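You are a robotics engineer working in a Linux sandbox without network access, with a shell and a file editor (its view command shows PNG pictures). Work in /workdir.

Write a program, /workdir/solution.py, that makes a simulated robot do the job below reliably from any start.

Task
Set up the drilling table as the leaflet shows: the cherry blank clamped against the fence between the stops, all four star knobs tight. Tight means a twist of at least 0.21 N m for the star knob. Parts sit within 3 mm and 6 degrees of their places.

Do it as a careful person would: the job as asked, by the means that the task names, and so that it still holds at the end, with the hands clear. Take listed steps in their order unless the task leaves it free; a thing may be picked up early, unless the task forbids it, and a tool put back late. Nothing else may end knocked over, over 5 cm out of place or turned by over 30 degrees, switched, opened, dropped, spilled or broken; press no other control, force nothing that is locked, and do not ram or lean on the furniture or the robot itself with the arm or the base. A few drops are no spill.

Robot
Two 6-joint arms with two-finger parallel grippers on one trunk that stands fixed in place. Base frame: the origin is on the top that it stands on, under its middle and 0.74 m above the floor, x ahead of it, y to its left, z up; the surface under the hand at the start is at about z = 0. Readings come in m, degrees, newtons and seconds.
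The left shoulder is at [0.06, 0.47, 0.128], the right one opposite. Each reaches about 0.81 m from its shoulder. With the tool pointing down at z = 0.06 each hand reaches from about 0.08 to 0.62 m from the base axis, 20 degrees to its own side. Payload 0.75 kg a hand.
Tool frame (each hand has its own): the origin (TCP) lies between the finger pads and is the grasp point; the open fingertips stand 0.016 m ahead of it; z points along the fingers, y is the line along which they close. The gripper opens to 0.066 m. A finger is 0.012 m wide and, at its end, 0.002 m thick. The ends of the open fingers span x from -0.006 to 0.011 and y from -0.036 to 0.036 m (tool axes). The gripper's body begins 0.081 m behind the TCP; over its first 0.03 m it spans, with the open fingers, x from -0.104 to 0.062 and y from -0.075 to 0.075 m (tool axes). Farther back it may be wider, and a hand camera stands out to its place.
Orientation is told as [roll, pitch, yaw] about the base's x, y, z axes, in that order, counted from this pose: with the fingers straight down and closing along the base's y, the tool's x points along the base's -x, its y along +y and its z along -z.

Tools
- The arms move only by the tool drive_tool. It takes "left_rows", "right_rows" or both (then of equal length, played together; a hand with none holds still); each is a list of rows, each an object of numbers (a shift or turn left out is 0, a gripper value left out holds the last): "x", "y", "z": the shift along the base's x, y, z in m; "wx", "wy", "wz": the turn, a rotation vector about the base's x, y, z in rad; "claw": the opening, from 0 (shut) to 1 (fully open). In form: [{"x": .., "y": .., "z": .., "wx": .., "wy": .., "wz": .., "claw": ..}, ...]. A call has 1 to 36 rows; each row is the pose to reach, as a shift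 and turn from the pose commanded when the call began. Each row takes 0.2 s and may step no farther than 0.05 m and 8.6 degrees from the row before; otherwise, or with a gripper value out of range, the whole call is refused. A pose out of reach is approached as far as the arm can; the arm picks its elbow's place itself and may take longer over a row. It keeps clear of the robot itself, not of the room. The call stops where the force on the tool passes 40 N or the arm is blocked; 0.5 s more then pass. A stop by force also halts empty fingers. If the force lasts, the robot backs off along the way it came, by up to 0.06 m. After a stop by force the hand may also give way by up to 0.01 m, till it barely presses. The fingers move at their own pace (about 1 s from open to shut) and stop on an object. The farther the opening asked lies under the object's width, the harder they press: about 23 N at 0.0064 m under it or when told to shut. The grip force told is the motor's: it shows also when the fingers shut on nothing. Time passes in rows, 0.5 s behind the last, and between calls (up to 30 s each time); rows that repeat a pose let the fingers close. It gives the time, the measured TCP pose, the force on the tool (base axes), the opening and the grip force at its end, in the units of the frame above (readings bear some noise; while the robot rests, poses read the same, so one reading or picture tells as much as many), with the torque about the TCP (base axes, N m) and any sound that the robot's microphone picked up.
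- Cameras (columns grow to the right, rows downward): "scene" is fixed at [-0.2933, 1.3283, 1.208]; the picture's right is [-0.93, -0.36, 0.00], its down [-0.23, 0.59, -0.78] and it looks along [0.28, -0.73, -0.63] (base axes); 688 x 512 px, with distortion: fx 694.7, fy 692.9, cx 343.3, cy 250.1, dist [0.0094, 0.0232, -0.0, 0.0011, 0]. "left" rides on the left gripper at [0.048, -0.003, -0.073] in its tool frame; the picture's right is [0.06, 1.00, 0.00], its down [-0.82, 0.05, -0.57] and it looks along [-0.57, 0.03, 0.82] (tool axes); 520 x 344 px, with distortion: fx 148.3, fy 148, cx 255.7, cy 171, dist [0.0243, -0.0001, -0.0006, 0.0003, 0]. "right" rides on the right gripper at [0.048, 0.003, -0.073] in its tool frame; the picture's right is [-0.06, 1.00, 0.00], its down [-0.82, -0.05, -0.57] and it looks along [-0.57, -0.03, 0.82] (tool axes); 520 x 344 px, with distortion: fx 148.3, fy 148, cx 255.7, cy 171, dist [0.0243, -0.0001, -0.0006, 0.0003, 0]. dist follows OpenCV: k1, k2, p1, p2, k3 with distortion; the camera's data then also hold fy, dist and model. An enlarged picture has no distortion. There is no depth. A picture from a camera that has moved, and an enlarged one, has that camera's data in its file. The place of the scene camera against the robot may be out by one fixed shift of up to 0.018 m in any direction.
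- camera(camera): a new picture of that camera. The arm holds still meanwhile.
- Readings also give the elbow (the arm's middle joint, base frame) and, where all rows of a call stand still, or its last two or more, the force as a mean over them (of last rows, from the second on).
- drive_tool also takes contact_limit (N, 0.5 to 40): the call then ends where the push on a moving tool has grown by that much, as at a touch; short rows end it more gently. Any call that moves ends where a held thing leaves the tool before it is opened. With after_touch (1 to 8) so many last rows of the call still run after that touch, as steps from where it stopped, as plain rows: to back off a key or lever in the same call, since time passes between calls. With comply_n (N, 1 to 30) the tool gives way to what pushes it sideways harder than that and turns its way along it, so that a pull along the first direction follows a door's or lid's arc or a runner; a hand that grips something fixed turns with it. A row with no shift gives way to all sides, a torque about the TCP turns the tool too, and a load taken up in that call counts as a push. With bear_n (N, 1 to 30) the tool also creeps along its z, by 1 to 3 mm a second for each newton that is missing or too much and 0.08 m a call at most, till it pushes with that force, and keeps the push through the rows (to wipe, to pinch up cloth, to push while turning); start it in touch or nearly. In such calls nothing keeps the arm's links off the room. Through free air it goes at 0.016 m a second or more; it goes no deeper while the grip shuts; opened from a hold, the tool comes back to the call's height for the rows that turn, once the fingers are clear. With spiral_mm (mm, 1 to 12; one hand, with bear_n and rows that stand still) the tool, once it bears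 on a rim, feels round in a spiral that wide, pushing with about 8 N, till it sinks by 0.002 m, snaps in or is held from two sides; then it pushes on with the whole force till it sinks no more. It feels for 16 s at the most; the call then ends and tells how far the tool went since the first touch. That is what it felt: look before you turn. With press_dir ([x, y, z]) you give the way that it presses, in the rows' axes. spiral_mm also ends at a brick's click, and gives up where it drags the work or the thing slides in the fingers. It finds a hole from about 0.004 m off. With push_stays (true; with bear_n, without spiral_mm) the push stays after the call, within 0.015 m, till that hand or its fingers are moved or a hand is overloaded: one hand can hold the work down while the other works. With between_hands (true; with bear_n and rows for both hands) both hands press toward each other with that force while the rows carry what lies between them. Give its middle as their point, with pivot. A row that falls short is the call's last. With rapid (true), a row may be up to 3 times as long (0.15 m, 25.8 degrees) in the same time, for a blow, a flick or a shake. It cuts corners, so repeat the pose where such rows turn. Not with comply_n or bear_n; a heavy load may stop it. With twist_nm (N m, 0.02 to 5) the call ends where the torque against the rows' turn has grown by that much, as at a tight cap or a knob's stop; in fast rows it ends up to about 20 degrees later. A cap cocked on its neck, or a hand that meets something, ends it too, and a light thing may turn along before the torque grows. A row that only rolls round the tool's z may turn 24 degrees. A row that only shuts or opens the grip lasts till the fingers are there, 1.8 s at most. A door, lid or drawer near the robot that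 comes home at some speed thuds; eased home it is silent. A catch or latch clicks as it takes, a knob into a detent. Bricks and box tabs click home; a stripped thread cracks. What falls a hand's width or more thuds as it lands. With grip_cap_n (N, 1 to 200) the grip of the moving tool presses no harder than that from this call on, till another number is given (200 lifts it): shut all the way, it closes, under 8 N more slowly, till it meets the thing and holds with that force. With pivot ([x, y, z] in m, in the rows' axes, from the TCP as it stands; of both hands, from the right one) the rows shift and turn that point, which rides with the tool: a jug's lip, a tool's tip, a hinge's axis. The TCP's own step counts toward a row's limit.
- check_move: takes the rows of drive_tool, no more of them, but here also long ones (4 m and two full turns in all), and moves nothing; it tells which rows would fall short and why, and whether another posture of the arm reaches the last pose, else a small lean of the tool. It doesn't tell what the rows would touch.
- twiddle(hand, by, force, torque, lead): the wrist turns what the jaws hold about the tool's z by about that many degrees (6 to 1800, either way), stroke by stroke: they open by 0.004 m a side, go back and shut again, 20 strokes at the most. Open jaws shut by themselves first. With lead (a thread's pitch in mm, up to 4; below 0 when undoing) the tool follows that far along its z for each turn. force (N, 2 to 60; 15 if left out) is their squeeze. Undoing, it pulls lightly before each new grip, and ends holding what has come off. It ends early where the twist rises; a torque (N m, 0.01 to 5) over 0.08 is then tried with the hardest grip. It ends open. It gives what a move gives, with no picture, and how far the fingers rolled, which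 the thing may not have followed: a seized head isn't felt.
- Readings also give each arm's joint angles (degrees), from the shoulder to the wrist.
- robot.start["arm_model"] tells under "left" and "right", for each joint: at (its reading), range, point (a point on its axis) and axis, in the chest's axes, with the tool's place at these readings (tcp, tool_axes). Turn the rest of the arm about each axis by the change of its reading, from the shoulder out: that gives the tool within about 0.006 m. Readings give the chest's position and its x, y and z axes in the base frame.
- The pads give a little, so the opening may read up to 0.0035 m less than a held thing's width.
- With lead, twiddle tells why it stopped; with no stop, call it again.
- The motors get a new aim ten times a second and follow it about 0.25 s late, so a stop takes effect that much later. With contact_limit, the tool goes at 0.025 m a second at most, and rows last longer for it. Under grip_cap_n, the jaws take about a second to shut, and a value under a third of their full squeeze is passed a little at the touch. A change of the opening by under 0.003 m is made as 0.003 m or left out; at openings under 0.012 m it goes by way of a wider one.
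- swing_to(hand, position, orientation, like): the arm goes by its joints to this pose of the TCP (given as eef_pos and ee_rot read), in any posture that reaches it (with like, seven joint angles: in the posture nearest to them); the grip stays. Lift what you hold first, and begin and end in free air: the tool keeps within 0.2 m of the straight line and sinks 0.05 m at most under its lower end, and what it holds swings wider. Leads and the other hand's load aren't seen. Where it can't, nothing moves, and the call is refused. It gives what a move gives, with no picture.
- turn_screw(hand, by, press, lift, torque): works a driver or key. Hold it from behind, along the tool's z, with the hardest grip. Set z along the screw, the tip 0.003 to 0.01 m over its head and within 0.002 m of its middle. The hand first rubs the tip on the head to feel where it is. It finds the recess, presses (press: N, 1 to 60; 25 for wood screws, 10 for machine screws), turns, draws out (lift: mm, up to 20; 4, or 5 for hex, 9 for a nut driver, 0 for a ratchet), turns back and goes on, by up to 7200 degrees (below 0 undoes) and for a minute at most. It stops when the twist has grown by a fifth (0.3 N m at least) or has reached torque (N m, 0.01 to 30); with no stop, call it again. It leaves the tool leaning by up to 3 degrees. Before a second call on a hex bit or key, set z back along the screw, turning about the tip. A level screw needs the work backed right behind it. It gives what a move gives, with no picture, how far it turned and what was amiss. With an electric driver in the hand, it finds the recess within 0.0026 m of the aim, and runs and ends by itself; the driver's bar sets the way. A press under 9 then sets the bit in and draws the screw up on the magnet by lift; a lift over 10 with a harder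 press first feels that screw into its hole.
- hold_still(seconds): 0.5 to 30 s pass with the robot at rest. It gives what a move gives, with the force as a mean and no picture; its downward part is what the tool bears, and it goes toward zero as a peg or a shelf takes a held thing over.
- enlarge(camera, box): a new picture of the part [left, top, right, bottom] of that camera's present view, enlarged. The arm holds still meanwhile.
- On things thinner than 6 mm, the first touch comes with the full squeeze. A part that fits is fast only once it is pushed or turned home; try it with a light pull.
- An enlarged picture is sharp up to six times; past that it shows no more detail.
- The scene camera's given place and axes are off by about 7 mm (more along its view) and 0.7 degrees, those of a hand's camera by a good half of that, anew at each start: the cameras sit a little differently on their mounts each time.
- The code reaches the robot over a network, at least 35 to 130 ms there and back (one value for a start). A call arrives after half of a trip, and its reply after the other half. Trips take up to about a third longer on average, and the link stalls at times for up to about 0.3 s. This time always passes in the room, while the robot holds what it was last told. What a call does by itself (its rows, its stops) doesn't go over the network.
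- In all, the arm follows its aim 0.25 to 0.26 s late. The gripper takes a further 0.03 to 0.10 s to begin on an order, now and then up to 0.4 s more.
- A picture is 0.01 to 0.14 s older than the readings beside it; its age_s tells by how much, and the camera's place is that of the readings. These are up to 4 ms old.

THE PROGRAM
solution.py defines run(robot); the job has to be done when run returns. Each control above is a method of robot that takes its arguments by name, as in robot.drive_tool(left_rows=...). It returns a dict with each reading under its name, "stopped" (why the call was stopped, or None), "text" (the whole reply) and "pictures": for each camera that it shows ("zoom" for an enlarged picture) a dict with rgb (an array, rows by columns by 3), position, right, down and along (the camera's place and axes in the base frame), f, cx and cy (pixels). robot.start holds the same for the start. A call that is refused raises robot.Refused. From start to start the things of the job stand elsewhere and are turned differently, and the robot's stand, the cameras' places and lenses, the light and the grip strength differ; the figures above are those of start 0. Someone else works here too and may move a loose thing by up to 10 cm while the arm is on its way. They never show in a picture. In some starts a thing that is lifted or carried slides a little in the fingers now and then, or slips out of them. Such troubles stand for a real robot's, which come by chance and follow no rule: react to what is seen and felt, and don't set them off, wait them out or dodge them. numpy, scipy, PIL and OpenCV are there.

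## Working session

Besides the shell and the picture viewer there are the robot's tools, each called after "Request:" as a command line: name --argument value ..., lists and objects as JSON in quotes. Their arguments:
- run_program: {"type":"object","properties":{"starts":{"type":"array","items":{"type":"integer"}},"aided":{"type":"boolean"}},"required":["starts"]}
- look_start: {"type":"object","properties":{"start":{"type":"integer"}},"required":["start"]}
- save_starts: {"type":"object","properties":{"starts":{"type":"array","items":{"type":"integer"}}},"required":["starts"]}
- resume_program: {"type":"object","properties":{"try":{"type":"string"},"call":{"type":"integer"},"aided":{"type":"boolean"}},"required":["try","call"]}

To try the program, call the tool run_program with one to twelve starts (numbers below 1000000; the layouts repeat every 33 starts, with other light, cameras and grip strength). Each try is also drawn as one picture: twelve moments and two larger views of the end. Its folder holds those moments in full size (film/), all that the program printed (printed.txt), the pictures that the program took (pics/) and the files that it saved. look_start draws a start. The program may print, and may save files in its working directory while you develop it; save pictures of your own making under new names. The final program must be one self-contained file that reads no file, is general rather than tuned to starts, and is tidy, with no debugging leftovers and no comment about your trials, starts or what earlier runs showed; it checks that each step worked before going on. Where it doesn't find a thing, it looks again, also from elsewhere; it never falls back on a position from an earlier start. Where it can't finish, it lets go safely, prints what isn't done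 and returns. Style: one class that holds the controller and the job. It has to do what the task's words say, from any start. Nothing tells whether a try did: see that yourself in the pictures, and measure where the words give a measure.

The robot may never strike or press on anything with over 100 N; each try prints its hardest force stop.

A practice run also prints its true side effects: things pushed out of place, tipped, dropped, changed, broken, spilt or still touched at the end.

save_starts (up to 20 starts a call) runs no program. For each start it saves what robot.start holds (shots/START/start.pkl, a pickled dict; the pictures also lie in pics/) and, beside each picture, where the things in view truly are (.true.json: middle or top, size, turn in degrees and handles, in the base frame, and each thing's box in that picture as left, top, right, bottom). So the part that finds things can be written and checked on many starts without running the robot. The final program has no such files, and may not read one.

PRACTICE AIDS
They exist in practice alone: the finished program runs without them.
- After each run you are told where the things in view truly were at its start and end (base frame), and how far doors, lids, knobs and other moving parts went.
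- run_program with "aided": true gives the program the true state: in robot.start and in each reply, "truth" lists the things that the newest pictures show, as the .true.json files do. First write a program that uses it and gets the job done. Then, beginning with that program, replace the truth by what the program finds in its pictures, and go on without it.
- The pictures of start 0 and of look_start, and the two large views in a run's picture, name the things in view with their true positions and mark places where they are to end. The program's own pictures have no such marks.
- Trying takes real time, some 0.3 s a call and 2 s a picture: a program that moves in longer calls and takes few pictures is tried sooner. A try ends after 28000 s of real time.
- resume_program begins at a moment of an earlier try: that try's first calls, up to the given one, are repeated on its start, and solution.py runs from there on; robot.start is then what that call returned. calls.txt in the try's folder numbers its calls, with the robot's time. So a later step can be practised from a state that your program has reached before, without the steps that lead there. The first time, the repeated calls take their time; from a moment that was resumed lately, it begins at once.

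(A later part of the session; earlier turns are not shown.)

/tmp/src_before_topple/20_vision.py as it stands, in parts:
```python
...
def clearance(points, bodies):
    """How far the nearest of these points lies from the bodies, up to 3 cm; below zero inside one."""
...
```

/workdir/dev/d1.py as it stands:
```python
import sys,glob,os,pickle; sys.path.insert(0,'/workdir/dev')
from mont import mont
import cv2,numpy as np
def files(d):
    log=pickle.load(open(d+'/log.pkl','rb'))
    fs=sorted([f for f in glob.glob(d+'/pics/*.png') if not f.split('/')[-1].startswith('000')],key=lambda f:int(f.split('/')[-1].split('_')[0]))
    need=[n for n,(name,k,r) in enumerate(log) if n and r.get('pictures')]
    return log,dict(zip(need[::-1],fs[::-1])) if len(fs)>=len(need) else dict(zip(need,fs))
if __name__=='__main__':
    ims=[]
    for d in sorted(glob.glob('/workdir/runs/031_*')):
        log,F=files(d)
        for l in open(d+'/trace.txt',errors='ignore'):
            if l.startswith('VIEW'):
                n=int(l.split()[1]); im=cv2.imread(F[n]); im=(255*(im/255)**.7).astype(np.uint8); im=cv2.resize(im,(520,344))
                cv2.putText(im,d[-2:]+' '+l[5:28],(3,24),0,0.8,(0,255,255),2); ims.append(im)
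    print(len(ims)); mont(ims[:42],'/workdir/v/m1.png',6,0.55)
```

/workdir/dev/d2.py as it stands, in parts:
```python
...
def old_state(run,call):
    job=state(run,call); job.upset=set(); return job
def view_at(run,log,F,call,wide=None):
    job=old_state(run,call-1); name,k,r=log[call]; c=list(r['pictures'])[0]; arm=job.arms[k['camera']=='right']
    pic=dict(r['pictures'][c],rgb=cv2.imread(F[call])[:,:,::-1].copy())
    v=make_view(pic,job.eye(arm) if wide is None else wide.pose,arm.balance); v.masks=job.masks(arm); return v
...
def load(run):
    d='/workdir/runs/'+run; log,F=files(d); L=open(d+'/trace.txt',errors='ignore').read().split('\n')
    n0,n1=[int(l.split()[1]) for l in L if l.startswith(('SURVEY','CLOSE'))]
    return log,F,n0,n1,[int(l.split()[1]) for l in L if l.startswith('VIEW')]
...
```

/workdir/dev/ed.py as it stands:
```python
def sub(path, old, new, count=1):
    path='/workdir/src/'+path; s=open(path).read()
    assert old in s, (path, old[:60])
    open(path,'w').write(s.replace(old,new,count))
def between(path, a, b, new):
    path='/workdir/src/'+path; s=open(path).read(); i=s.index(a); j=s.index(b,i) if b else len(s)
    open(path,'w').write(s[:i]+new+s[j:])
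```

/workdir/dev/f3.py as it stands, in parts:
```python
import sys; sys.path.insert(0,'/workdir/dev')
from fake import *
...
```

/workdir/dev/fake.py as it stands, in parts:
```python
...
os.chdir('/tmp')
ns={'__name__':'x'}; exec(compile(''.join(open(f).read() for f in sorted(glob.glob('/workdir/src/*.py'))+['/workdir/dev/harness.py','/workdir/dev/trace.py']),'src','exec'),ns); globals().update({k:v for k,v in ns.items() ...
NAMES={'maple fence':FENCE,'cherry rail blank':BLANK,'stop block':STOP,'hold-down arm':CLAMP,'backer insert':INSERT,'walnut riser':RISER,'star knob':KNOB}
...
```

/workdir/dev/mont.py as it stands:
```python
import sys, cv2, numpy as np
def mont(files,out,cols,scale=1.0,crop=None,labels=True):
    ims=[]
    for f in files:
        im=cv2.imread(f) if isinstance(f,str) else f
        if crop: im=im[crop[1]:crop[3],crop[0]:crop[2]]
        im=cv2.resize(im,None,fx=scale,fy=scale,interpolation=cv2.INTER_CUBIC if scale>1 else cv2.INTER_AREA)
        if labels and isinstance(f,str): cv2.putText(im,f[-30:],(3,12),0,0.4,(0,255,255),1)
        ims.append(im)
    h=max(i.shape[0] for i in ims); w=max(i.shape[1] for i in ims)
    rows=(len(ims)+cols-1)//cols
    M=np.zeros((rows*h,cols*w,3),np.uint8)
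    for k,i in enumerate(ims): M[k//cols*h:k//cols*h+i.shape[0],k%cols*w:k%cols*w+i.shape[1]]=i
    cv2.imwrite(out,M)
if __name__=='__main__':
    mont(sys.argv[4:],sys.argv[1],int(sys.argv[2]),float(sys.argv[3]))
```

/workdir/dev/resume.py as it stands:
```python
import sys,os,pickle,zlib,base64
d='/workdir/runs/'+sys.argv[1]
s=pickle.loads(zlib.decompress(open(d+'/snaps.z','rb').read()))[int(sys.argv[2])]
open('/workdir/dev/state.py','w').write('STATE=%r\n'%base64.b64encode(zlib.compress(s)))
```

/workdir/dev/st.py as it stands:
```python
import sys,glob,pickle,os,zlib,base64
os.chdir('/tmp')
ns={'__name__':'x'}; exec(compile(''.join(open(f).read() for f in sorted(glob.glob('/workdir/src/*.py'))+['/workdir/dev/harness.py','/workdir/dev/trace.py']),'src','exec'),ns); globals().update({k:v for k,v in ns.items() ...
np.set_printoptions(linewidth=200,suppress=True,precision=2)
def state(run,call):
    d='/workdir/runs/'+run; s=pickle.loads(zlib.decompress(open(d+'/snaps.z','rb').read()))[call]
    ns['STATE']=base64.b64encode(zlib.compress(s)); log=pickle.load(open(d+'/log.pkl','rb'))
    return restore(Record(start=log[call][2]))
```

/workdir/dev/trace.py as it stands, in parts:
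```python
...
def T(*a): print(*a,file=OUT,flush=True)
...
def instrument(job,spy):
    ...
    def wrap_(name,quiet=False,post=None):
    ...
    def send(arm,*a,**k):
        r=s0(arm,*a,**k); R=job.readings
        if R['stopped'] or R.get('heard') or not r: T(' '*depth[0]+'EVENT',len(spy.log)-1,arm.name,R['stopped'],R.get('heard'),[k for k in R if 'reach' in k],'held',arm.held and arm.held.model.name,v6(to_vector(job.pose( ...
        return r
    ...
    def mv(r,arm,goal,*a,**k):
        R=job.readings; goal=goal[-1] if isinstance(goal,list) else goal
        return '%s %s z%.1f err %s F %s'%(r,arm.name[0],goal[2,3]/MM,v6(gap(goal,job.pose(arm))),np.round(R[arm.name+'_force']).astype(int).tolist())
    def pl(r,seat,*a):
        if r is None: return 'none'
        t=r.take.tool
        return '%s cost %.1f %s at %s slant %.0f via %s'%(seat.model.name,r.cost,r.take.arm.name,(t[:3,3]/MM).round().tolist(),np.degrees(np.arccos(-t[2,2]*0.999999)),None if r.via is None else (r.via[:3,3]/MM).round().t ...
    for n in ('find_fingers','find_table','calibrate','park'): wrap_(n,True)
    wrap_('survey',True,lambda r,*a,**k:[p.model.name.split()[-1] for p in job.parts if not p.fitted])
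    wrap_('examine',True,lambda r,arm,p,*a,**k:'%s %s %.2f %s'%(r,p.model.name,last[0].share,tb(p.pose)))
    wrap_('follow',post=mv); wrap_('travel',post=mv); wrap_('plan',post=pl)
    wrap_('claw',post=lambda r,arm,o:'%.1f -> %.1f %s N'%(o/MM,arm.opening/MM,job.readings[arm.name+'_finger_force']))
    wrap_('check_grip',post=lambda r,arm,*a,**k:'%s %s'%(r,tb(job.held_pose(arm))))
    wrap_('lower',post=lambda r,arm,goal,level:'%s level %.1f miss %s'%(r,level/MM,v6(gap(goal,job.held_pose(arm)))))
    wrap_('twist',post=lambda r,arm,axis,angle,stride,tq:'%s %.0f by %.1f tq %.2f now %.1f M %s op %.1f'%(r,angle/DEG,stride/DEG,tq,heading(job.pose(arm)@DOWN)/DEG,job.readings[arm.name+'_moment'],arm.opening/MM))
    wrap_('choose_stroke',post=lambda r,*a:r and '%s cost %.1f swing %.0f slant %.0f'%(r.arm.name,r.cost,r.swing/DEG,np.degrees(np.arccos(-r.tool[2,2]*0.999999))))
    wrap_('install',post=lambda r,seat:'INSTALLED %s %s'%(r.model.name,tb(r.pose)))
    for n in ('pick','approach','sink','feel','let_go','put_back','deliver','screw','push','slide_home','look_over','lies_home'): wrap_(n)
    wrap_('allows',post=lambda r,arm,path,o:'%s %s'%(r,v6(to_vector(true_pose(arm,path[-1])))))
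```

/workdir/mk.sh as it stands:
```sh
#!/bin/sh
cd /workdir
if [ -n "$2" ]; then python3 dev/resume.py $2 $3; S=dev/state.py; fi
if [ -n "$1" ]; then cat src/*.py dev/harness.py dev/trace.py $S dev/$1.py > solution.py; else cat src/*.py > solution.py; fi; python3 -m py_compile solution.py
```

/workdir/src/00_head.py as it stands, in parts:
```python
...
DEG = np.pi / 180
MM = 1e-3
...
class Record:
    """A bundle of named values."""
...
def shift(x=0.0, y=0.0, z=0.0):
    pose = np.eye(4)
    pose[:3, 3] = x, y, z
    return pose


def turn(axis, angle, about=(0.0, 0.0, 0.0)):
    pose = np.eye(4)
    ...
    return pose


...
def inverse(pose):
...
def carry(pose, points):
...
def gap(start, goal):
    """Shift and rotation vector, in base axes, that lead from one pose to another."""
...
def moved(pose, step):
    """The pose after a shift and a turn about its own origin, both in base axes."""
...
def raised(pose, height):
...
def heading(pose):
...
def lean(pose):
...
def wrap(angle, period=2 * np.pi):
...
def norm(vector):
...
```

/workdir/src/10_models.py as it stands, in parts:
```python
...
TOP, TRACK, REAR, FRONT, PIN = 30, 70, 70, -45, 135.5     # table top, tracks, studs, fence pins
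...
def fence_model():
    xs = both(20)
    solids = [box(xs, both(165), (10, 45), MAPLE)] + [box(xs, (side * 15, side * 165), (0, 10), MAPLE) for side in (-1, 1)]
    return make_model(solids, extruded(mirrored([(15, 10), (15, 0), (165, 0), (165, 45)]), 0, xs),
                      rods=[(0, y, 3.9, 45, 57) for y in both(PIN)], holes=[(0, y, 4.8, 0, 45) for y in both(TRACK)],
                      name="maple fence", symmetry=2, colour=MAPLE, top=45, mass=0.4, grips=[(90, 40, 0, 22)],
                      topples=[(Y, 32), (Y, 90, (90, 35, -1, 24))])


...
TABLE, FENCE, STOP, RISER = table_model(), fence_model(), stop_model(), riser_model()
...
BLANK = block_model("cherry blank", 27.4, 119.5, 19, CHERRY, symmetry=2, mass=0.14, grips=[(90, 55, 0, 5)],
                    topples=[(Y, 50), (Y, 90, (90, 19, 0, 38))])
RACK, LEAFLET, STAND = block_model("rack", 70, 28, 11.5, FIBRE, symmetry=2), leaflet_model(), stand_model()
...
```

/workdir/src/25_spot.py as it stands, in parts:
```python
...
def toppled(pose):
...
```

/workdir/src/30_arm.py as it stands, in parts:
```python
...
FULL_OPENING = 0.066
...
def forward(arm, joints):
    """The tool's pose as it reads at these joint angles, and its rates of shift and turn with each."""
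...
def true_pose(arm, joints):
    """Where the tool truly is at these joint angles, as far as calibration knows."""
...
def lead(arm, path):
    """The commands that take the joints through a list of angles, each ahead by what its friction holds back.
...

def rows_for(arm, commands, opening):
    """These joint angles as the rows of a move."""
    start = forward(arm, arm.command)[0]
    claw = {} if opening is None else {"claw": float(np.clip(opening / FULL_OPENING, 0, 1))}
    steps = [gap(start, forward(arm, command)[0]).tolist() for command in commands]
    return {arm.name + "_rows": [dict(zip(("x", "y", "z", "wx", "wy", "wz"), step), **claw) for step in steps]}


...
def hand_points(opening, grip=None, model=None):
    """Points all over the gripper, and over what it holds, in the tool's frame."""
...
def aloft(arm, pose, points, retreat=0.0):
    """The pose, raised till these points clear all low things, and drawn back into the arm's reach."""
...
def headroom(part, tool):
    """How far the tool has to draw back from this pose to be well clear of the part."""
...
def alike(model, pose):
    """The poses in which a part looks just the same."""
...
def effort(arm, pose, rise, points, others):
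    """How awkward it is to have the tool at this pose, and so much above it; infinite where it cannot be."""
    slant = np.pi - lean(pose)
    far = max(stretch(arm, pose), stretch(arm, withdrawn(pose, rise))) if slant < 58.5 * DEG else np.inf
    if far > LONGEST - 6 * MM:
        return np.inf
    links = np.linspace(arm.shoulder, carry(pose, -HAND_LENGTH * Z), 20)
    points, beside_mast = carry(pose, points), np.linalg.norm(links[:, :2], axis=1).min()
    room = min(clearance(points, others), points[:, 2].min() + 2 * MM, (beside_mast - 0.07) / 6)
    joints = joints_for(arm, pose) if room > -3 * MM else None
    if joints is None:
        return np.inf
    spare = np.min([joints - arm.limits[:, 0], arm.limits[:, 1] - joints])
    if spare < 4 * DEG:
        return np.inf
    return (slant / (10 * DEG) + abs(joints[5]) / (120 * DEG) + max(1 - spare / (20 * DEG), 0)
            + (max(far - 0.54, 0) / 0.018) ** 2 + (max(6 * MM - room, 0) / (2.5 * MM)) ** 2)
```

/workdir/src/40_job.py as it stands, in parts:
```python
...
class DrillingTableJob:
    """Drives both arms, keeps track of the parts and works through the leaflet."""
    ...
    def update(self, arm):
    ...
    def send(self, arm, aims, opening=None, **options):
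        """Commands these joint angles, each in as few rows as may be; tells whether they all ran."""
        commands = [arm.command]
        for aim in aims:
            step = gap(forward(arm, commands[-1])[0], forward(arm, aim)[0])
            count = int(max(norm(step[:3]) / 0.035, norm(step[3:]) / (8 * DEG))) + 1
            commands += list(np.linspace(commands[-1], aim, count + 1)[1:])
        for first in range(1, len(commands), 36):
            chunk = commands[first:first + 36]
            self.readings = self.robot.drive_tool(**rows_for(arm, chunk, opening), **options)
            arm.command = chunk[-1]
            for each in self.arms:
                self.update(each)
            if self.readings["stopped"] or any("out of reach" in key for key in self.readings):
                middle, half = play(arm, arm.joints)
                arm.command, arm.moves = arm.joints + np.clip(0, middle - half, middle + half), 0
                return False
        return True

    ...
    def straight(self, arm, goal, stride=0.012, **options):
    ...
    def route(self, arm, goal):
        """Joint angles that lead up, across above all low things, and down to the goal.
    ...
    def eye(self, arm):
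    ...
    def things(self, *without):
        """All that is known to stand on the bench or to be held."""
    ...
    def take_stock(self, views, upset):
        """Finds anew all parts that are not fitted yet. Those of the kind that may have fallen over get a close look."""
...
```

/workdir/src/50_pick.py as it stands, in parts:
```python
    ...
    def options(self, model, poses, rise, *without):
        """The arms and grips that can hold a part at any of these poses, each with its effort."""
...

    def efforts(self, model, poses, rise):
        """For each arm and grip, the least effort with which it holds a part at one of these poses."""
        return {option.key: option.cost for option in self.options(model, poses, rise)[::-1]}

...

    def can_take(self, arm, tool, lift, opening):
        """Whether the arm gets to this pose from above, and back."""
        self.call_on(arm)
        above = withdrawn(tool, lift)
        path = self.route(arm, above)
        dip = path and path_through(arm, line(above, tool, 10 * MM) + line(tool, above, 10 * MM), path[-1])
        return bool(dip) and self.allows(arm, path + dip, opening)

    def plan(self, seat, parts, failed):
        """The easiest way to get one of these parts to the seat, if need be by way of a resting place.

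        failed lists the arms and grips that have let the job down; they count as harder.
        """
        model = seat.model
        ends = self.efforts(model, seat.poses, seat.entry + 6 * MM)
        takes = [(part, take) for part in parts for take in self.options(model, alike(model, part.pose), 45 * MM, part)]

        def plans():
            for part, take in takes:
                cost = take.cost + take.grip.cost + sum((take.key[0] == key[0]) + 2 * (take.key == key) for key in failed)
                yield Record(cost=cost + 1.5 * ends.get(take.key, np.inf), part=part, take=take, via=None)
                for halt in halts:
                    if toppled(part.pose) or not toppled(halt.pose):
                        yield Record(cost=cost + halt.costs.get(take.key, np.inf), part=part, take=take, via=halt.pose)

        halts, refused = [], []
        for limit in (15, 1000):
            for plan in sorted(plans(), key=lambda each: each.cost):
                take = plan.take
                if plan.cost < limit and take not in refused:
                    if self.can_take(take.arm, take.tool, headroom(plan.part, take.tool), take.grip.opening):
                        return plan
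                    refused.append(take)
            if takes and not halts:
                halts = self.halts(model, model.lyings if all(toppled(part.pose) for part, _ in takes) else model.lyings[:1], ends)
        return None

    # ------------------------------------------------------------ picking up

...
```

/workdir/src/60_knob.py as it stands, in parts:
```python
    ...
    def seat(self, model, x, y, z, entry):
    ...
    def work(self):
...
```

```bash
cd /workdir; python3 - <<'E'
import sys; sys.path.insert(0,'/workdir/dev')
from ed import *
sub('10_models.py','topples=[(Y, 32), (Y, 90, (90, 35, -1, 24))]','topples=[(Y, 35), (Y, 90, (90, 35, -1, 24))]')
between('50_pick.py','    def efforts','    def can_take','''    def efforts(self, model, poses, rise, *without):
        """For each arm and grip, the least effort with which it holds a part at one of these poses."""
        return {option.key: option.cost for option in self.options(model, poses, rise, *without)[::-1]}

    def resting_places(self, model, lying, *fallen):
        """Free places where a part can wait for a new grip: within the reach of both arms, or where it has fallen."""
        spots = [self.table @ shift(x * MM, y * MM, z * MM) for x, y, z in ((-65, 0, TOP), (-165, 0, 0), (-165, 90, 0), (-165, -90, 0))]
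        spots += [shift(*carry(part.pose, model.middle)[:2]) for part in fallen]
        yaws = range(0, 360 if toppled(lying.pose) else 360 // model.symmetry, 30)
        others = self.things(*fallen) + [(STAND, np.eye(4))]
        return [pose for pose in (spot @ turn(Z, yaw * DEG) @ lying.pose for spot in spots for yaw in yaws)
                if clearance(carry(raised(pose, 20 * MM), model.points), others) > 12 * MM
                and clearance(carry(raised(pose, 5 * MM), model.points), others) > 4 * MM]

    def halts(self, model, ends, *fallen):
        """Resting places, each with the effort from there to the seat for every grip that brings the part there.

        A fallen part may rest in any of its ways to lie, and goes on from each to a better one.
        """
        found, ahead = [], ends
        for lying in model.lyings if fallen else model.lyings[:1]:
            for pose in self.resting_places(model, lying, *fallen):
                rests = self.efforts(model, alike(model, pose), 45 * MM, *fallen)
                onward = 6 + min((rests[key] + ahead[key] for key in rests if key in ahead), default=np.inf)
                found.append(Record(pose=pose, costs={key: cost + onward for key, cost in rests.items()}))
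            ahead = {key: cost + AWKWARD for key, cost in ends.items()}
            for halt in found:
                ahead.update({key: cost for key, cost in halt.costs.items() if cost < ahead.get(key, np.inf)})
        return found

''')
between('50_pick.py','        model = seat.model\n        ends','    # ------------------------------------------------------------ picking','''        model, upright = seat.model, [part for part in parts if not toppled(part.pose)]
        fallen = [] if upright else parts[:1]
        ends = {key: 1.5 * cost for key, cost in self.efforts(model, seat.poses, seat.entry + 6 * MM, *fallen).items()}
        takes = [(part, take) for part in upright + fallen for take in self.options(model, alike(model, part.pose), 45 * MM, part)]

        def plans():
            for part, take in takes:
                cost = take.cost + take.grip.cost + sum((take.key[0] == key[0]) + 2 * (take.key == key) for key in failed)
                yield Record(cost=cost + ends.get(take.key, np.inf) + AWKWARD * len(fallen), part=part, take=take, via=None)
                for halt in halts:
                    yield Record(cost=cost + halt.costs.get(take.key, np.inf), part=part, take=take, via=halt.pose)

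        halts, refused = [], []
        for limit in (AWKWARD, 1000):
            for plan in sorted(plans(), key=lambda each: each.cost):
                take = plan.take
                if plan.cost < limit and take not in refused:
                    if self.can_take(take.arm, take.tool, headroom(plan.part, take.tool), take.grip.opening):
                        return plan
                    refused.append(take)
            if takes and not halts:
                halts = self.halts(model, ends, *fallen)
        return None

''')
sub('30_arm.py','POSTS = ','AWKWARD = 15                    # an effort from which on it pays to look for an easier way\nPOSTS = ')
s=open('/workdir/dev/trace.py').read()
s=s.replace("None if r.via is None else (r.via[:3,3]/MM).round().tolist())","None if r.via is None else ((r.via[:3,3]/MM).round().tolist(),round(lean(r.via)/DEG)))")
s=s.replace("[p.model.name.split()[-1] for p in job.parts if not p.fitted])","[p.model.name.split()[-1]+('@%.0f'%(lean(p.pose)/DEG) if lean(p.pose)>8*DEG else '') for p in job.parts if not p.fitted])")
s=s.replace("    wrap_('follow'","    wrap_('recognise',True,lambda r,arm,p:'%s %s lean %.0f at %s'%(r,p.model.name,lean(p.pose)/DEG,(carry(p.pose,p.model.middle)/MM).round()))\n    wrap_('follow'")
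s=s.replace("'look_over','lies_home'","'look_over','lies_home','find_again'")
open('/workdir/dev/trace.py','w').write(s)
E
cat > dev/x11.py <<'E'
def experiment(robot):
    job=DrillingTableJob(robot); instrument(job,robot)
    rng=np.random.default_rng(int(abs(robot.start['left_eef_pos'][0])*1e7)+SEED); want=[False]
    t0=job.travel; i0=job.install; job.screw=lambda *a:True
    def travel(arm,goal,**k):
        if not (arm.held and want[0]): return t0(arm,goal,**k)
        path=job.route(arm,goal)
        if path is None: return t0(arm,goal,**k)
        want[0]=False; pts=hand_points(arm.opening,arm.grip,arm.held.model)
        ok=[i for i,q in enumerate(path) if i>3 and np.any(np.abs(carry(inverse(job.table),true_pose(arm,q)[:3,3])[:2])>(.13,.19))]
        n=ok[rng.integers(len(ok))] if ok and rng.random()<.85 else int(len(path)*rng.uniform(.3,.8))
        job.send(arm,lead(arm,path[:n])[:-5]); here=job.pose(arm)
        for _ in range(8):
            a=rng.uniform(0,6.3); tip=aloft(arm,moved(here,np.r_[0,0,0,np.cos(a),np.sin(a),0]*rng.uniform(25,45)*DEG),pts)
            if effort(arm,tip,0,pts,job.things(arm.held))<12: job.straight(arm,tip); break
        job.send(arm,[arm.command],FULL_OPENING); job.send(arm,[arm.command],0.0)
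        T('DROPPED',len(robot.log)-1,arm.held.model.name,(here[:3,3]/MM).round()); return False
    def install(seat):
        want[0]=rng.random()<RATE.get(seat.model.name.split()[-1],.6)
        try: return i0(seat)
        except Unfinished as e:
            T('GAVE UP',e); print('GAVE UP',e)
            if seat.model in (FENCE,BLANK): raise
            loose=[p for p in job.parts if p.model is seat.model and not p.fitted]
            part=Record(model=seat.model,pose=seat.poses[0],fitted=True); job.parts=[p for p in job.parts if p not in loose[:1]]+[part]; return part
    job.travel=travel; job.install=install
    job.work()
SEED=0; RATE={'knob':.5,'insert':.3,'fence':.7,'block':.7}
E
(timeout 400 python3 dev/f3.py 2 > /tmp/a.txt 2>&1 &  timeout 400 python3 dev/f3.py 3 > /tmp/b.txt 2>&1; wait); cat /tmp/a.txt /tmp/b.txt
```

```text
2 insert 90 [0. 1.] [ 482. -305.] r20(48>0)2s l3(0>seat)0s
2 fence 90 [-1.  0.] [ 178. -138.] r31(6>35)3s l8(30>seat)0s
2 knob 90 [-1.  0.] [ 456. -407.] r27(42>0)41s r8(24>seat)2s
2 knob 54 [-1.  0.] [120. 202.] l17(36>0)41s l2(6>seat)2s
2 block 90 [-1.  0.] [ 275. -161.] r28(42>0)17s r12(24>seat)0s
2 block 90 [0. 1.] [ 318. -159.] r34(42>90)17s l18(42>0)18s l3(0>seat)0s
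2 blank 90 [-1.  0.] [ 382. -501.] r32(0>50)3s r9(0>0)1s l2(0>seat)0s
2 riser 90 [0. 1.] [380. 519.] l20(42>0)24s r4(12>seat)1s
2 riser 180 [0. 0.] [ 324. -462.] r32(42>90)26s r16(42>0)25s l1(0>seat)0s
2 arm 180 [0. 0.] [301. 366.] l40(42>90)25s l23(42>0)23s r7(18>seat)0s
2 arm 90 [0. 1.] [ 238. -292.] r33(42>90)24s r17(54>0)24s l1(0>seat)0s
2 knob 90 [-1.  0.] [ 323. -277.] r21(48>0)44s r2(6>seat)3s
3 insert 90 [0. 1.] [ 495. -354.] r21(48>0)1s l3(0>seat)0s
3 fence 90 [-1.  0.] [ 58. 149.] l31(0>35)4s l8(24>seat)0s
3 knob 180 [-0.  0.] [ 294. -381.] r41(42>90)40s l27(42>0)33s r8(24>seat)1s
Traceback (most recent call last):
  File "/workdir/dev/f3.py", line 30, in <module>
    for n in sys.argv[1:]: run_one(int(n),int(n))
                           ~~~~~~~^^^^^^^^^^^^^^^
  File "/workdir/dev/f3.py", line 29, in run_one
    job.install=install; job.work()
                         ~~~~~~~~^^
  File "src", line 1752, in work
  File "src", line 1703, in tighten_fence
  File "src", line 1612, in fit_knob
  File "/workdir/dev/f3.py", line 25, in install
    try: r=i0(seat)
           ~~^^^^^^
  File "src", line 1813, in w
  File "src", line 1545, in install
  File "src", line 1813, in w
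  File "src", line 1514, in deliver
  File "src", line 1813, in w
  File "/workdir/dev/fake.py", line 55, in pick
    def pick(plan): f.width=plan.take.grip.width; return p0(plan)
                                                         ~~^^^^^^
  File "src", line 1418, in pick
  File "src", line 1005, in settle
  File "src", line 1000, in straight
  File "src", line 1813, in w
  File "src", line 997, in follow
  File "src", line 987, in drive
  File "src", line 1820, in send
  File "src", line 964, in send
  File "src", line 1782, in g
  File "/workdir/dev/fake.py", line 29, in drive_tool
    p=moved(c0,np.array([row[a] for a in('x','y','z','wx','wy','wz')])); g=gap(prev,p); assert norm(g[:3])<=.05 and norm(g[3:])<=8.6*DEG,(g,); prev=p
                                                                                               ^^^^^^^^^^^^^^^^^^^^^^^^^^^^^^^^^^^^^^^^^
AssertionError: (array([-0.01830559, -0.03149836,  0.0159612 , -0.14528823,  0.01022466,
       -0.13877735]),)
```

```bash
cd /workdir; tail -5 /tmp/trace.txt; python3 - <<'E'
import pickle,glob,numpy as np
for d in sorted(glob.glob('/workdir/runs/030_*/log.pkl')+glob.glob('/workdir/runs/026_*/log.pkl')):
    log=pickle.load(open(d,'rb'))
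    q=np.array([r[h+'_joint angles'] for n,k,r in log for h in('left','right') if h+'_joint angles' in r])
    print(d[14:25],q.min(0).round(),q.max(0).round())
print(log[0][2]['arm_model']['left']['range'])
E
```

```text
   follow 457-457 True r z128.4 err 0.0 0.0 0.1 0.0 -0.0 -0.0 F [0, 0, 0]
  let_go 456-457 None
  examine 458-457 True star knob 0.90 -45.0 -70.0 69.0 0.0 -0.0 30.0
 deliver 445-457 True
install 431-457 INSTALLED star knob -45.0 -70.0 69.0 0.0 -0.0 30.0
026_start10 [   3.  -28.    0.   27.  -48.   19. -127.] [111.  47.   0. 158.  42. 112. 140.]
026_start11 [   4.  -29.    0.   37.  -90.    8. -124.] [112.  47.   0. 158.  22. 110. 130.]
026_start12 [   5.  -31.    0.   41.  -28.   19. -125.] [112.  47.   0. 152.  69. 107. 129.]
026_start14 [   1.  -29.    0.   38.  -53.   18. -126.] [111.  44.   0. 152.  24. 110. 134.]
026_start15 [  -3.  -30.    0.   44.  -18.   18. -145.] [110.  45.   0. 155.  45. 110. 127.]
026_start2/ [   4.  -36.    0.   21.  -24.   20. -129.] [110.  45.   0. 159. 100. 114. 127.]
026_start3/ [  -2.  -28.    0.   38.  -38.   19. -126.] [109.  46.   0. 146.  36. 110. 151.]
026_start33 [  -1.  -29.    0.   43.  -52.   13. -149.] [109.  42.   0. 148.  70. 112. 162.]
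026_start4/ [  -6.  -28.    0.   41.  -26.   23. -148.] [110.  48.   0. 151.  48. 110. 126.]
026_start6/ [   8.  -28.    0.   49.  -23.   45. -125.] [ 71.  30.   0. 130.  16. 102. 126.]
026_start7/ [  -2.  -36.    0.   37.  -32.   26. -126.] [110.  48.   0. 154.  28. 108. 150.]
026_start8/ [   4.  -32.    0.   35.  -32.   19. -137.] [109.  46.   0. 158.  79. 111. 130.]
030_start39 [   1.  -33.    0.   28.  -90.   13. -130.] [109.  48.   0. 156.  28. 117. 129.]
030_start40 [  -0.  -31.    0.   42.  -31.   25. -126.] [110.  42.   0. 155.  27. 109. 134.]
030_start46 [ -24.  -34.    0.   45.  -33.   24. -133.] [112.  45.   0. 158.  48. 107. 127.]
030_start49 [   5.  -29.    0.   38.  -28.   23. -130.] [111.  45.   0. 152.  86. 111. 138.]
030_start50 [ -19.  -34.    0.   45.  -34.   23. -140.] [111.  44.   0. 161.  26. 108. 130.]
030_start52 [  -9.  -29.    0.   31.  -25.    6. -125.] [110.  45.   0. 156.  76. 110. 128.]
030_start53 [   4.  -29.    0.   36.  -74.   18. -129.] [110.  45.   0. 151.  26. 109. 128.]
030_start54 [ -17.  -36.    0.   13.  -40.   23. -133.] [110.  49.   0. 157.  60. 118. 144.]
030_start60 [ -21.  -33.    0.   32.  -41.   22. -132.] [111.  44.   0. 159.  52. 112. 123.]
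030_start63 [  -5.  -32.    0.   44.  -44.   23. -133.] [142.  42.   0. 159.  69. 109. 126.]
030_start64 [  -8.  -30.    0.   34.  -56.   35. -127.] [140.  42.   0. 153.  38. 110. 156.]
[[-175.0, 175.0], [-104.0, 70.0], [0.0, 0.0], [2.0, 178.0], [-175.0, 175.0], [-105.0, 126.0], [-175.0, 175.0]]
```

```bash
cd /workdir; python3 - <<'E'
import sys; sys.path.insert(0,'/workdir/dev')
from ed import *
sub('40_job.py','''            step = gap(forward(arm, commands[-1])[0], forward(arm, aim)[0])
            count = int(max(norm(step[:3]) / 0.035, norm(step[3:]) / (8 * DEG))) + 1
            commands += list(np.linspace(commands[-1], aim, count + 1)[1:])
''','''            commands += short_steps(arm, commands[-1], aim)
''')
sub('30_arm.py','def rows_for','''def short_steps(arm, start, aim):
    """Joint angles that lead to the aim in steps that are each short enough for one row."""
    step = gap(forward(arm, start)[0], forward(arm, aim)[0])
    count = int(max(norm(step[:3]) / 0.035, norm(step[3:]) / (8 * DEG))) + 1
    stages = np.linspace(start, aim, count + 1)
    return [aim] if count == 1 else [joints for pair in zip(stages, stages[1:]) for joints in short_steps(arm, *pair)]


def rows_for''')
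between('30_arm.py','    return (slant / (10 * DEG)',None,'''    strains = np.array([(far - 0.54) / 0.018, (6 * MM - room) / (2.5 * MM), (22 * DEG - joints[4]) / (5 * DEG)])
    return slant / (10 * DEG) + abs(joints[5]) / (120 * DEG) + max(1 - spare / (20 * DEG), 0) + np.sum(strains.clip(0) ** 2)
''')
E
(timeout 560 python3 dev/f3.py 3 > /tmp/a.txt 2>&1 &  timeout 560 sh dev/pl.sh 6 7 13 21 30 31 > /tmp/b.txt 2>&1; wait); cat /tmp/a.txt /tmp/b.txt
```

```text
3 insert 90 [0. 1.] [ 495. -354.] r21(48>0)2s l3(0>seat)0s
3 fence 90 [-1.  0.] [ 58. 149.] l31(0>35)4s l8(24>seat)0s
3 knob 180 [-0.  0.] [ 294. -381.] r41(42>90)42s l27(48>0)36s r8(24>seat)2s
3 knob 180 [-0.  0.] [ 495. -285.] r35(42>90)43s l21(48>0)38s l2(6>seat)2s
3 block 90 [-1.  0.] [143. 226.] l28(48>0)20s r12(18>seat)0s
3 block 90 [0. 1.] [ 475. -473.] r35(36>90)20s l18(54>0)21s l3(0>seat)0s
3 blank 90 [-1.  0.] [459. 387.] l33(0>50)4s l2(0>seat)0s
3 riser 90 [0. 1.] [223. -30.] r22(48>0)26s r4(6>seat)0s
3 riser 90 [0. 1.] [498. 305.] l34(42>90)24s r17(48>0)20s l1(0>seat)1s
3 arm 90 [ 0. -1.] [ 491. -402.] r39(42>90)24s l23(54>0)23s r7(18>seat)0s
3 arm 90 [0. 1.] [  77. -169.] r33(36>90)24s r17(54>0)24s l1(0>seat)0s
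3 knob 90 [-1.  0.] [193. -43.] l22(48>0)48s r3(6>seat)3s
3 knob 180 [-0.  0.] [ 358. -476.] r34(42>90)42s r19(42>0)40s l0(0>seat)3s
The drilling table is set up.
The drilling table is set up.
6 13 17 calls 649 time 1894 cpu 46
insert:20.8r/48* insert:3.1l/0 fence:31.2l/0* fence:8.2l/24 knob:7.8r/0* knob:1.7l/6 block:18.9l/0* block:12.2r/18 block:3.3l/0 blank:4.7l/0 riser:3.7r/6 riser:7.4r/0* riser:1.0l/0 arm:7.1r/18 arm:8.2r/0* arm:1.7l/0 knob:2.5r/6 knob:11.8r/42 
The drilling table is set up.
7 13 14 calls 540 time 1672 cpu 26
insert:10.7l/12* insert:1.7r/0 fence:5.6r/18 knob:0.1r/0 knob:8.2r/24 block:3.2r/0 block:5.8l/0 blank:9.8l/12 riser:0.5r/0 riser:5.7r/18 arm:1.6r/0 arm:9.0r/24 knob:0.2r/0 knob:5.0r/12 
The drilling table is set up.
13 13 16 calls 649 time 1901 cpu 27
insert:16.9l/18* insert:6.1r/6 fence:9.3r/30 knob:2.7r/6 knob:27.0l/48* knob:7.7r/24 knob:10.3r/36 block:11.4l/6* block:3.2r/0 block:10.5l/12 blank:10.4l/0* blank:3.9r/6 riser:0.6r/0 riser:7.1r/18 arm:0.6r/0 arm:11.8r/36 knob:0.1r/0 knob:5.1r/18 
The drilling table is set up.
21 13 18 calls 666 time 1957 cpu 34
insert:16.4l/12* insert:6.1r/6 fence:9.4r/30 knob:2.7r/6 knob:35.4r/42* block:11.2l/6* block:3.2r/0 block:10.7l/12 blank:11.3l/0* blank:3.8r/6 riser:0.9r/0 riser:2.5l/0 arm:0.7r/0 arm:11.9r/0* arm:4.7l/12 [  allows 511-511 False 198.5 -449.1 59.2 31.3 -177.3 -0.0] knob:0.2r/0 knob:6.6r/18 
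The drilling table is set up.
30 13 15 calls 549 time 1702 cpu 36
insert:1.2l/0 fence:1.3l/0 knob:3.2r/12 knob:12.4l/36 knob:20.8l/48* block:9.6l/0* block:3.2r/0 block:3.5l/0 blank:2.2l/0 riser:0.6r/0 riser:10.4r/30 arm:1.7r/0 arm:7.2r/0* arm:0.8l/0 knob:0.3r/0 knob:8.7r/30 
The drilling table is set up.
31 13 15 calls 555 time 1722 cpu 37
insert:1.4l/0 fence:6.1l/0 knob:3.1r/12 knob:12.5r/42 block:9.3l/0* block:28.0l/48* block:12.3r/18 blank:2.3l/0 riser:0.5r/0 riser:12.5r/30 arm:1.5r/0 arm:7.1r/0* arm:0.8l/0 knob:0.1r/0 knob:9.0r/30 
```

```bash
cd /workdir; cat > dev/d8.py <<'E'
# the first survey of earlier runs, with the present code
import sys; sys.path.insert(0,'/workdir/dev')
from d2 import *
for run in sys.argv[1:]:
    d='/workdir/runs/'+run
    try: log,F=files(d)
    except Exception as e: print(run,e); continue
    L=[l for l in open(d+'/trace.txt',errors='ignore') if l.startswith('survey')]
    n0,n1=map(int,L[0].split()[1].split('-'))
    views=[view_at(run,log,F,n) for n in range(n0,n1+1) if log[n][0]=='camera']
    job=old_state(run,n1); old=job.parts; job.parts=[]; t=time.time(); job.take_stock(views,None); s=''
    for p in old:
        ds=[(norm((carry(p.pose,p.model.middle)-carry(q.pose,q.model.middle))[:2])/MM,abs(wrap(heading(p.pose)-heading(q.pose),2*np.pi/p.model.symmetry))/DEG) for q in job.parts if q.model is p.model]
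        m=min(ds,default=(99,99))
        if m[0]>2.5 or m[1]>3: s+=' %s %.0f %.0f'%(p.model.name,*m)
    print(run,len(old),len(job.parts),'%.0fs'%(time.time()-t),s,flush=True)
E
(python3 dev/d8.py $(ls runs | grep ^026) > /tmp/a.txt 2>&1 &  python3 dev/d8.py $(ls runs | grep ^030) > /tmp/b.txt 2>&1; wait); cat /tmp/a.txt /tmp/b.txt
```

```text
026_start10 14 14 17s 
026_start11 14 14 16s 
026_start12 14 14 17s 
026_start14 14 14 17s 
026_start15 14 14 19s 
026_start2 14 14 18s 
026_start3 14 14 19s 
026_start33 14 14 20s 
026_start4 14 14 17s 
Traceback (most recent call last):
  File "/workdir/dev/d8.py", line 9, in <module>
    n0,n1=map(int,L[0].split()[1].split('-'))
                  ~^^^
IndexError: list index out of range
030_start39 14 14 16s  walnut riser 4 0
030_start40 14 14 16s  star knob 0 3
030_start42 [Errno 2] No such file or directory: '/workdir/runs/030_start42/log.pkl'
030_start46 14 14 16s 
030_start49 14 14 17s 
030_start50 14 14 18s  star knob 0 4
030_start52 14 14 19s  star knob 0 3
030_start53 14 14 19s 
030_start54 14 14 18s 
030_start60 14 14 17s  star knob 0 3
030_start63 14 14 16s  star knob 0 4
030_start64 14 14 16s  star knob 0 5
```

```bash
cd /workdir; ./mk.sh x11; cat dev/sum.sh dev/tr.sh
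```

```text
#!/bin/sh
for d in "$@"; do printf "%s: feel %s tq %s | " $d $(grep -a -c "feel " /workdir/runs/$d/trace.txt) $(grep -a -c "torque grew" /workdir/runs/$d/trace.txt); echo; grep -a -E "EVENT|survey|plan .*none|(pick|sink|deliver|screw|examine|check_grip|approach|find_fingers|find_table|calibrate) [0-9-]+ (False|None)|put_back|travel [0-9-]+ False|drilling table 0\.[0-5]|restore|right_up" /workdir/runs/$d/trace.txt | grep -a -v -E "torque grew|survey 4[0-9]-.*'fence', 'blank', 'block', 'block', 'arm', 'arm', 'insert', 'riser', 'riser', 'knob', 'knob', 'knob', 'knob'" | sed -e 's/stopped in row [0-9]* ([a-z]* hand): //; s/; the commanded pose is now the measured one//; s/^ */  /' | tr -d "'," | cut -c1-130; done
#!/bin/sh
# tr.sh RUN lo hi : trace lines between calls
awk -v lo=$2 -v hi=$3 '{n=$2+0; if (n>=lo && n<=hi) print}' /workdir/runs/$1/trace.txt | sed -e 's/stopped in row [0-9]* ([a-z]* hand): //; s/; the commanded pose is now the measured one//; s/^ *//' | cut -c1-130 | grep -a -v -E "${4:-^$}"
```

Request:
run_program --starts '[0,2,4,8,9,18]' --aided true

```text
start 0: the program ran to its end; ended at 3766 s after 1654 calls; force stops 0; side effects: none; picture: runs/032_start0/film.png
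truly, at the start (base frame, m): drilling table middle [0.395, 0.06, 0.044], turned -90.0 degrees; backer insert middle [0.453, 0.463, 0.009], turned -73.0 degrees; maple fence middle [0.224, 0.021, 0.029], turned -87.0 degrees; cherry rail blank middle [0.338, 0.324, 0.01], turned -5.0 degrees; stop block middle [0.535, 0.332, 0.029], turned 1.0 degrees; walnut riser middle [0.413, -0.427, 0.015], turned -55.0 degrees; hold-down arm middle [0.067, -0.151, 0.008], turned 15.0 degrees; stop block middle [0.276, 0.416, 0.029], turned 102.0 degrees; walnut riser middle [0.121, -0.045, 0.015], turned 125.0 degrees; hold-down arm middle [0.134, -0.254, 0.008], turned -128.0 degrees; star knob middle [0.22, -0.263, 0.011], turned -108.0 degrees; star knob middle [0.202, -0.335, 0.011], turned -85.0 degrees; star knob middle [0.288, -0.281, 0.011], turned -71.0 degrees; star knob middle [0.346, -0.376, 0.011], turned -5.0 degrees; drilling table leaflet middle [0.67, -0.041, 0.133], turned -87.0 degrees
truly, at the end (base frame, m): drilling table middle [0.393, 0.059, 0.044], turned -91.0 degrees; backer insert middle [0.413, 0.058, 0.021], turned -91.0 degrees; maple fence middle [0.463, 0.057, 0.059], turned -90.0 degrees; cherry rail blank middle [0.415, 0.056, 0.04], turned -90.0 degrees; stop block middle [0.462, -0.079, 0.06], turned -89.0 degrees; walnut riser middle [0.347, -0.011, 0.04], turned 90.0 degrees; hold-down arm middle [0.375, 0.128, 0.057], turned -90.0 degrees; stop block middle [0.464, 0.192, 0.06], turned 89.0 degrees; walnut riser middle [0.349, 0.129, 0.04], turned -90.0 degrees; hold-down arm middle [0.375, -0.01, 0.057], turned -90.0 degrees; star knob middle [0.464, 0.128, 0.093], turned -76.0 degrees; star knob middle [0.347, -0.011, 0.083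], turned -90.0 degrees; star knob middle [0.349, 0.129, 0.083], turned -76.0 degrees; star knob middle [0.462, -0.012, 0.093], turned 164.0 degrees
The drilling table is set up.
cpu 722 calls 1655

start 2: the program ran to its end; ended at 1350 s after 536 calls; force stops 0; side effects: none; picture: runs/032_start2/film.png
truly, at the start (base frame, m): drilling table middle [0.395, 0.06, 0.044], turned -90.0 degrees; backer insert middle [0.599, 0.384, 0.009], turned 44.0 degrees; maple fence middle [0.186, 0.028, 0.029], turned -95.0 degrees; cherry rail blank middle [0.336, 0.28, 0.01], turned -179.0 degrees; stop block middle [0.085, 0.124, 0.029], turned -37.0 degrees; walnut riser middle [0.11, -0.233, 0.015], turned -48.0 degrees; hold-down arm middle [0.446, -0.207, 0.008], turned 106.0 degrees; stop block middle [0.384, 0.4, 0.029], turned -74.0 degrees; walnut riser middle [0.173, -0.356, 0.015], turned -122.0 degrees; hold-down arm middle [0.275, -0.422, 0.008], turned 84.0 degrees; star knob middle [0.238, -0.254, 0.011], turned -108.0 degrees; star knob middle [0.26, -0.339, 0.011], turned -70.0 degrees; star knob middle [0.414, -0.332, 0.011], turned -53.0 degrees; star knob middle [0.352, -0.234, 0.011], turned 90.0 degrees; drilling table leaflet middle [0.685, 0.09, 0.133], turned -83.0 degrees
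truly, at the end (base frame, m): drilling table middle [0.394, 0.061, 0.044], turned -90.0 degrees; backer insert middle [0.414, 0.06, 0.021], turned -90.0 degrees; maple fence middle [0.314, 0.049, 0.059], turned 0.0 degrees; cherry rail blank middle [0.317, 0.272, 0.01], turned 177.0 degrees; stop block middle [0.085, 0.124, 0.029], turned -37.0 degrees; walnut riser middle [0.11, -0.233, 0.015], turned -48.0 degrees; hold-down arm middle [0.446, -0.207, 0.008], turned 106.0 degrees; stop block middle [0.384, 0.4, 0.029], turned -74.0 degrees; walnut riser middle [0.173, -0.356, 0.015], turned -122.0 degrees; hold-down arm middle [0.275, -0.422, 0.008], turned 84.0 degrees; star knob middle [0.238, -0.254, 0.011], turned -108.0 degrees; star knob middle [0.26, -0.339, 0.011], turned -70.0 degrees; star knob middle [0.414, -0.332, 0.011], turned -53.0 degrees; star knob middle [0.352, -0.234, 0.011], turned 90.0 degrees
GAVE UP the maple fence is not in its place
Stopped: the maple fence is not in its place. Not done: fit the fence; tighten the fence's knobs; fit the stops; lay the blank against the fence; fit the risers; fit the hold-down arms; tighten the arms' knobs; check the result.
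cpu 300 calls 537

start 4: the program ran to its end; ended at 3062 s after 1239 calls; force stops 0; side effects: none; picture: runs/032_start4/film.png
truly, at the start (base frame, m): drilling table middle [0.395, 0.06, 0.044], turned -90.0 degrees; backer insert middle [0.381, 0.428, 0.009], turned -65.0 degrees; maple fence middle [0.2, 0.073, 0.029], turned -101.0 degrees; cherry rail blank middle [0.357, 0.33, 0.01], turned 0.0 degrees; stop block middle [0.18, 0.307, 0.029], turned -1.0 degrees; walnut riser middle [0.249, -0.391, 0.015], turned 10.0 degrees; hold-down arm middle [0.48, -0.167, 0.008], turned 130.0 degrees; stop block middle [0.506, 0.519, 0.029], turned -88.0 degrees; walnut riser middle [0.432, -0.37, 0.015], turned -84.0 degrees; hold-down arm middle [0.08, -0.117, 0.008], turned -81.0 degrees; star knob middle [0.141, -0.186, 0.011], turned -59.0 degrees; star knob middle [0.211, -0.328, 0.011], turned -91.0 degrees; star knob middle [0.423, -0.274, 0.011], turned -66.0 degrees; star knob middle [0.366, -0.372, 0.011], turned -65.0 degrees; drilling table leaflet middle [0.686, 0.092, 0.133], turned -79.0 degrees
truly, at the end (base frame, m): drilling table middle [0.395, 0.06, 0.044], turned -90.0 degrees; backer insert middle [0.438, 0.383, 0.009], turned -90.0 degrees; maple fence middle [0.466, 0.059, 0.059], turned -90.0 degrees; cherry rail blank middle [0.418, 0.057, 0.04], turned -90.0 degrees; stop block middle [0.465, -0.077, 0.06], turned -89.0 degrees; walnut riser middle [0.351, 0.13, 0.04], turned 90.0 degrees; hold-down arm middle [0.378, 0.129, 0.057], turned -90.0 degrees; stop block middle [0.466, 0.194, 0.06], turned -90.0 degrees; walnut riser middle [0.351, -0.01, 0.04], turned -90.0 degrees; hold-down arm middle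 [0.376, -0.01, 0.057], turned -90.0 degrees; star knob middle [0.465, 0.13, 0.093], turned 120.0 degrees; star knob middle [0.35, 0.131, 0.083], turned -150.0 degrees; star knob middle [0.465, -0.01, 0.093], turned -105.0 degrees; star knob middle [0.35, -0.01, 0.083], turned -30.0 degrees
GAVE UP the backer insert is not in its place
The drilling table is set up.
cpu 552 calls 1240

start 8: the program ran to its end; ended at 4014 s after 1701 calls; force stops 0; side effects: dt stop was dropped, not set down; dt fence was dropped, not set down; dt blank was dropped, not set down; picture: runs/032_start8/film.png
truly, at the start (base frame, m): drilling table middle [0.395, 0.06, 0.044], turned -90.0 degrees; backer insert middle [0.515, 0.441, 0.009], turned 28.0 degrees; maple fence middle [0.241, 0.074, 0.029], turned -92.0 degrees; cherry rail blank middle [0.474, 0.293, 0.01], turned 2.0 degrees; stop block middle [0.159, 0.338, 0.029], turned 28.0 degrees; walnut riser middle [0.105, -0.169, 0.015], turned -152.0 degrees; hold-down arm middle [0.135, -0.062, 0.008], turned 146.0 degrees; stop block middle [0.377, 0.393, 0.029], turned -44.0 degrees; walnut riser middle [0.121, -0.312, 0.015], turned -11.0 degrees; hold-down arm middle [0.403, -0.257, 0.008], turned -62.0 degrees; star knob middle [0.174, -0.244, 0.011], turned -107.0 degrees; star knob middle [0.241, -0.379, 0.011], turned -67.0 degrees; star knob middle [0.378, -0.179, 0.011], turned -56.0 degrees; star knob middle [0.335, -0.391, 0.011], turned -29.0 degrees; drilling table leaflet middle [0.7, 0.004, 0.133], turned -96.0 degrees
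truly, at the end (base frame, m): drilling table middle [0.395, 0.06, 0.044], turned -90.0 degrees; backer insert middle [0.415, 0.06, 0.021], turned 180.0 degrees; maple fence middle [0.465, 0.059, 0.059], turned 90.0 degrees; cherry rail blank middle [0.418, 0.06, 0.04], turned 90.0 degrees; stop block middle [0.466, 0.195, 0.06], turned 88.0 degrees; walnut riser middle [0.35, 0.13, 0.04], turned -90.0 degrees; hold-down arm middle [0.378, -0.01, 0.057], turned -90.0 degrees; stop block middle [0.465, -0.076, 0.06], turned 89.0 degrees; walnut riser middle [0.349, -0.01, 0.04], turned -90.0 degrees; hold-down arm middle [0.377, 0.13, 0.057], turned -90.0 degrees; star knob middle [0.465, -0.01, 0.093], turned -74.0 degrees; star knob middle [0.465, 0.13, 0.093], turned 0.0 degrees; star knob middle [0.35, -0.01, 0.083], turned 150.0 degrees; star knob middle [0.35, 0.13, 0.083], turned -15.0 degrees
The drilling table is set up.
cpu 967 calls 1702

start 9: the program ran to its end; ended at 4128 s after 1839 calls; force stops 0; side effects: none; picture: runs/032_start9/film.png
truly, at the start (base frame, m): drilling table middle [0.395, -0.04, 0.044], turned -90.0 degrees; backer insert middle [0.284, 0.321, 0.009], turned 78.0 degrees; maple fence middle [0.231, -0.056, 0.029], turned -94.0 degrees; cherry rail blank middle [0.312, 0.219, 0.01], turned 10.0 degrees; stop block middle [0.101, 0.112, 0.029], turned 39.0 degrees; walnut riser middle [0.483, -0.258, 0.015], turned -91.0 degrees; hold-down arm middle [0.49, -0.368, 0.008], turned 23.0 degrees; stop block middle [0.377, 0.4, 0.029], turned 18.0 degrees; walnut riser middle [0.063, -0.074, 0.015], turned 73.0 degrees; hold-down arm middle [0.37, -0.355, 0.008], turned -8.0 degrees; star knob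 middle [0.168, -0.299, 0.011], turned -34.0 degrees; star knob middle [0.233, -0.474, 0.011], turned -41.0 degrees; star knob middle [0.306, -0.379, 0.011], turned -48.0 degrees; star knob middle [0.204, -0.364, 0.011], turned -48.0 degrees
truly, at the end (base frame, m): drilling table middle [0.395, -0.04, 0.044], turned -90.0 degrees; backer insert middle [0.414, -0.04, 0.021], turned -90.0 degrees; maple fence middle [0.465, -0.039, 0.059], turned 90.0 degrees; cherry rail blank middle [0.418, -0.039, 0.04], turned -90.0 degrees; stop block middle [0.465, -0.174, 0.06], turned -88.0 degrees; hold-down arm middle [0.377, -0.11, 0.057], turned -89.0 degrees; stop block middle [0.465, 0.096, 0.06], turned 90.0 degrees; walnut riser middle [0.35, -0.11, 0.04], turned 90.0 degrees; hold-down arm middle [0.376, 0.03, 0.055], turned -90.0 degrees; star knob middle [0.349, 0.03, 0.083], turned -151.0 degrees; star knob middle [0.35, -0.11, 0.083], turned 30.0 degrees; star knob middle [0.464, 0.03, 0.093], turned -45.0 degrees; star knob middle [0.465, -0.11, 0.093], turned -44.0 degrees
GAVE UP the walnut riser is not in its place
GAVE UP the hold-down arm is not in its place
The drilling table is set up.
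cpu 780 calls 1840

start 18: the program ran to its end; ended at 3688 s after 1464 calls; force stops 0; side effects: dt arm on the floor; dt blank was dropped, not set down; dt fence was dropped, not set down; dt arm was dropped, not set down; picture: runs/032_start18/film.png
truly, at the start (base frame, m): drilling table middle [0.395, 0.06, 0.044], turned -90.0 degrees; backer insert middle [0.33, 0.448, 0.009], turned -146.0 degrees; maple fence middle [0.22, 0.04, 0.029], turned -88.0 degrees; cherry rail blank middle [0.384, 0.313, 0.01], turned 9.0 degrees; stop block middle [0.063, 0.147, 0.029], turned -161.0 degrees; walnut riser middle [0.152, -0.096, 0.015], turned -35.0 degrees; hold-down arm middle [0.077, -0.151, 0.008], turned -11.0 degrees; stop block middle [0.607, 0.466, 0.029], turned 53.0 degrees; walnut riser middle [0.433, -0.297, 0.015], turned -70.0 degrees; hold-down arm middle [0.054, -0.243, 0.008], turned -87.0 degrees; star knob middle [0.156, -0.227, 0.011], turned 159.0 degrees; star knob middle [0.249, -0.407, 0.011], turned 1.0 degrees; star knob middle [0.247, -0.256, 0.011], turned -87.0 degrees; star knob middle [0.313, -0.346, 0.011], turned -29.0 degrees; drilling table leaflet middle [0.623, 0.067, 0.133], turned -90.0 degrees
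truly, at the end (base frame, m): drilling table middle [0.395, 0.06, 0.044], turned -90.0 degrees; backer insert middle [0.416, 0.06, 0.021], turned 0.0 degrees; maple fence middle [0.466, 0.06, 0.059], turned -90.0 degrees; cherry rail blank middle [0.419, 0.061, 0.04], turned 90.0 degrees; stop block middle [0.466, -0.076, 0.06], turned 90.0 degrees; walnut riser middle [0.35, 0.13, 0.04], turned -90.0 degrees; hold-down arm middle [0.376, -0.01, 0.057], turned -90.0 degrees; stop block middle [0.717, 0.547, 0.015], turned 17.0 degrees; walnut riser middle [0.35, -0.01, 0.04], turned -90.0 degrees; hold-down arm middle [-0.097, -0.235, -0.729], turned 80.0 degrees; star knob middle [0.465, 0.13, 0.093], turned 165.0 degrees; star knob middle [0.35, -0.009, 0.083], turned 30.0 degrees; star knob middle [0.35, 0.13, 0.083], turned -151.0 degrees; star knob middle [0.465, -0.01, 0.093], turned 16.0 degrees
GAVE UP the stop block is not in its place
GAVE UP the hold-down arm is not in its place
The drilling table is set up.
cpu 768 calls 1465
```

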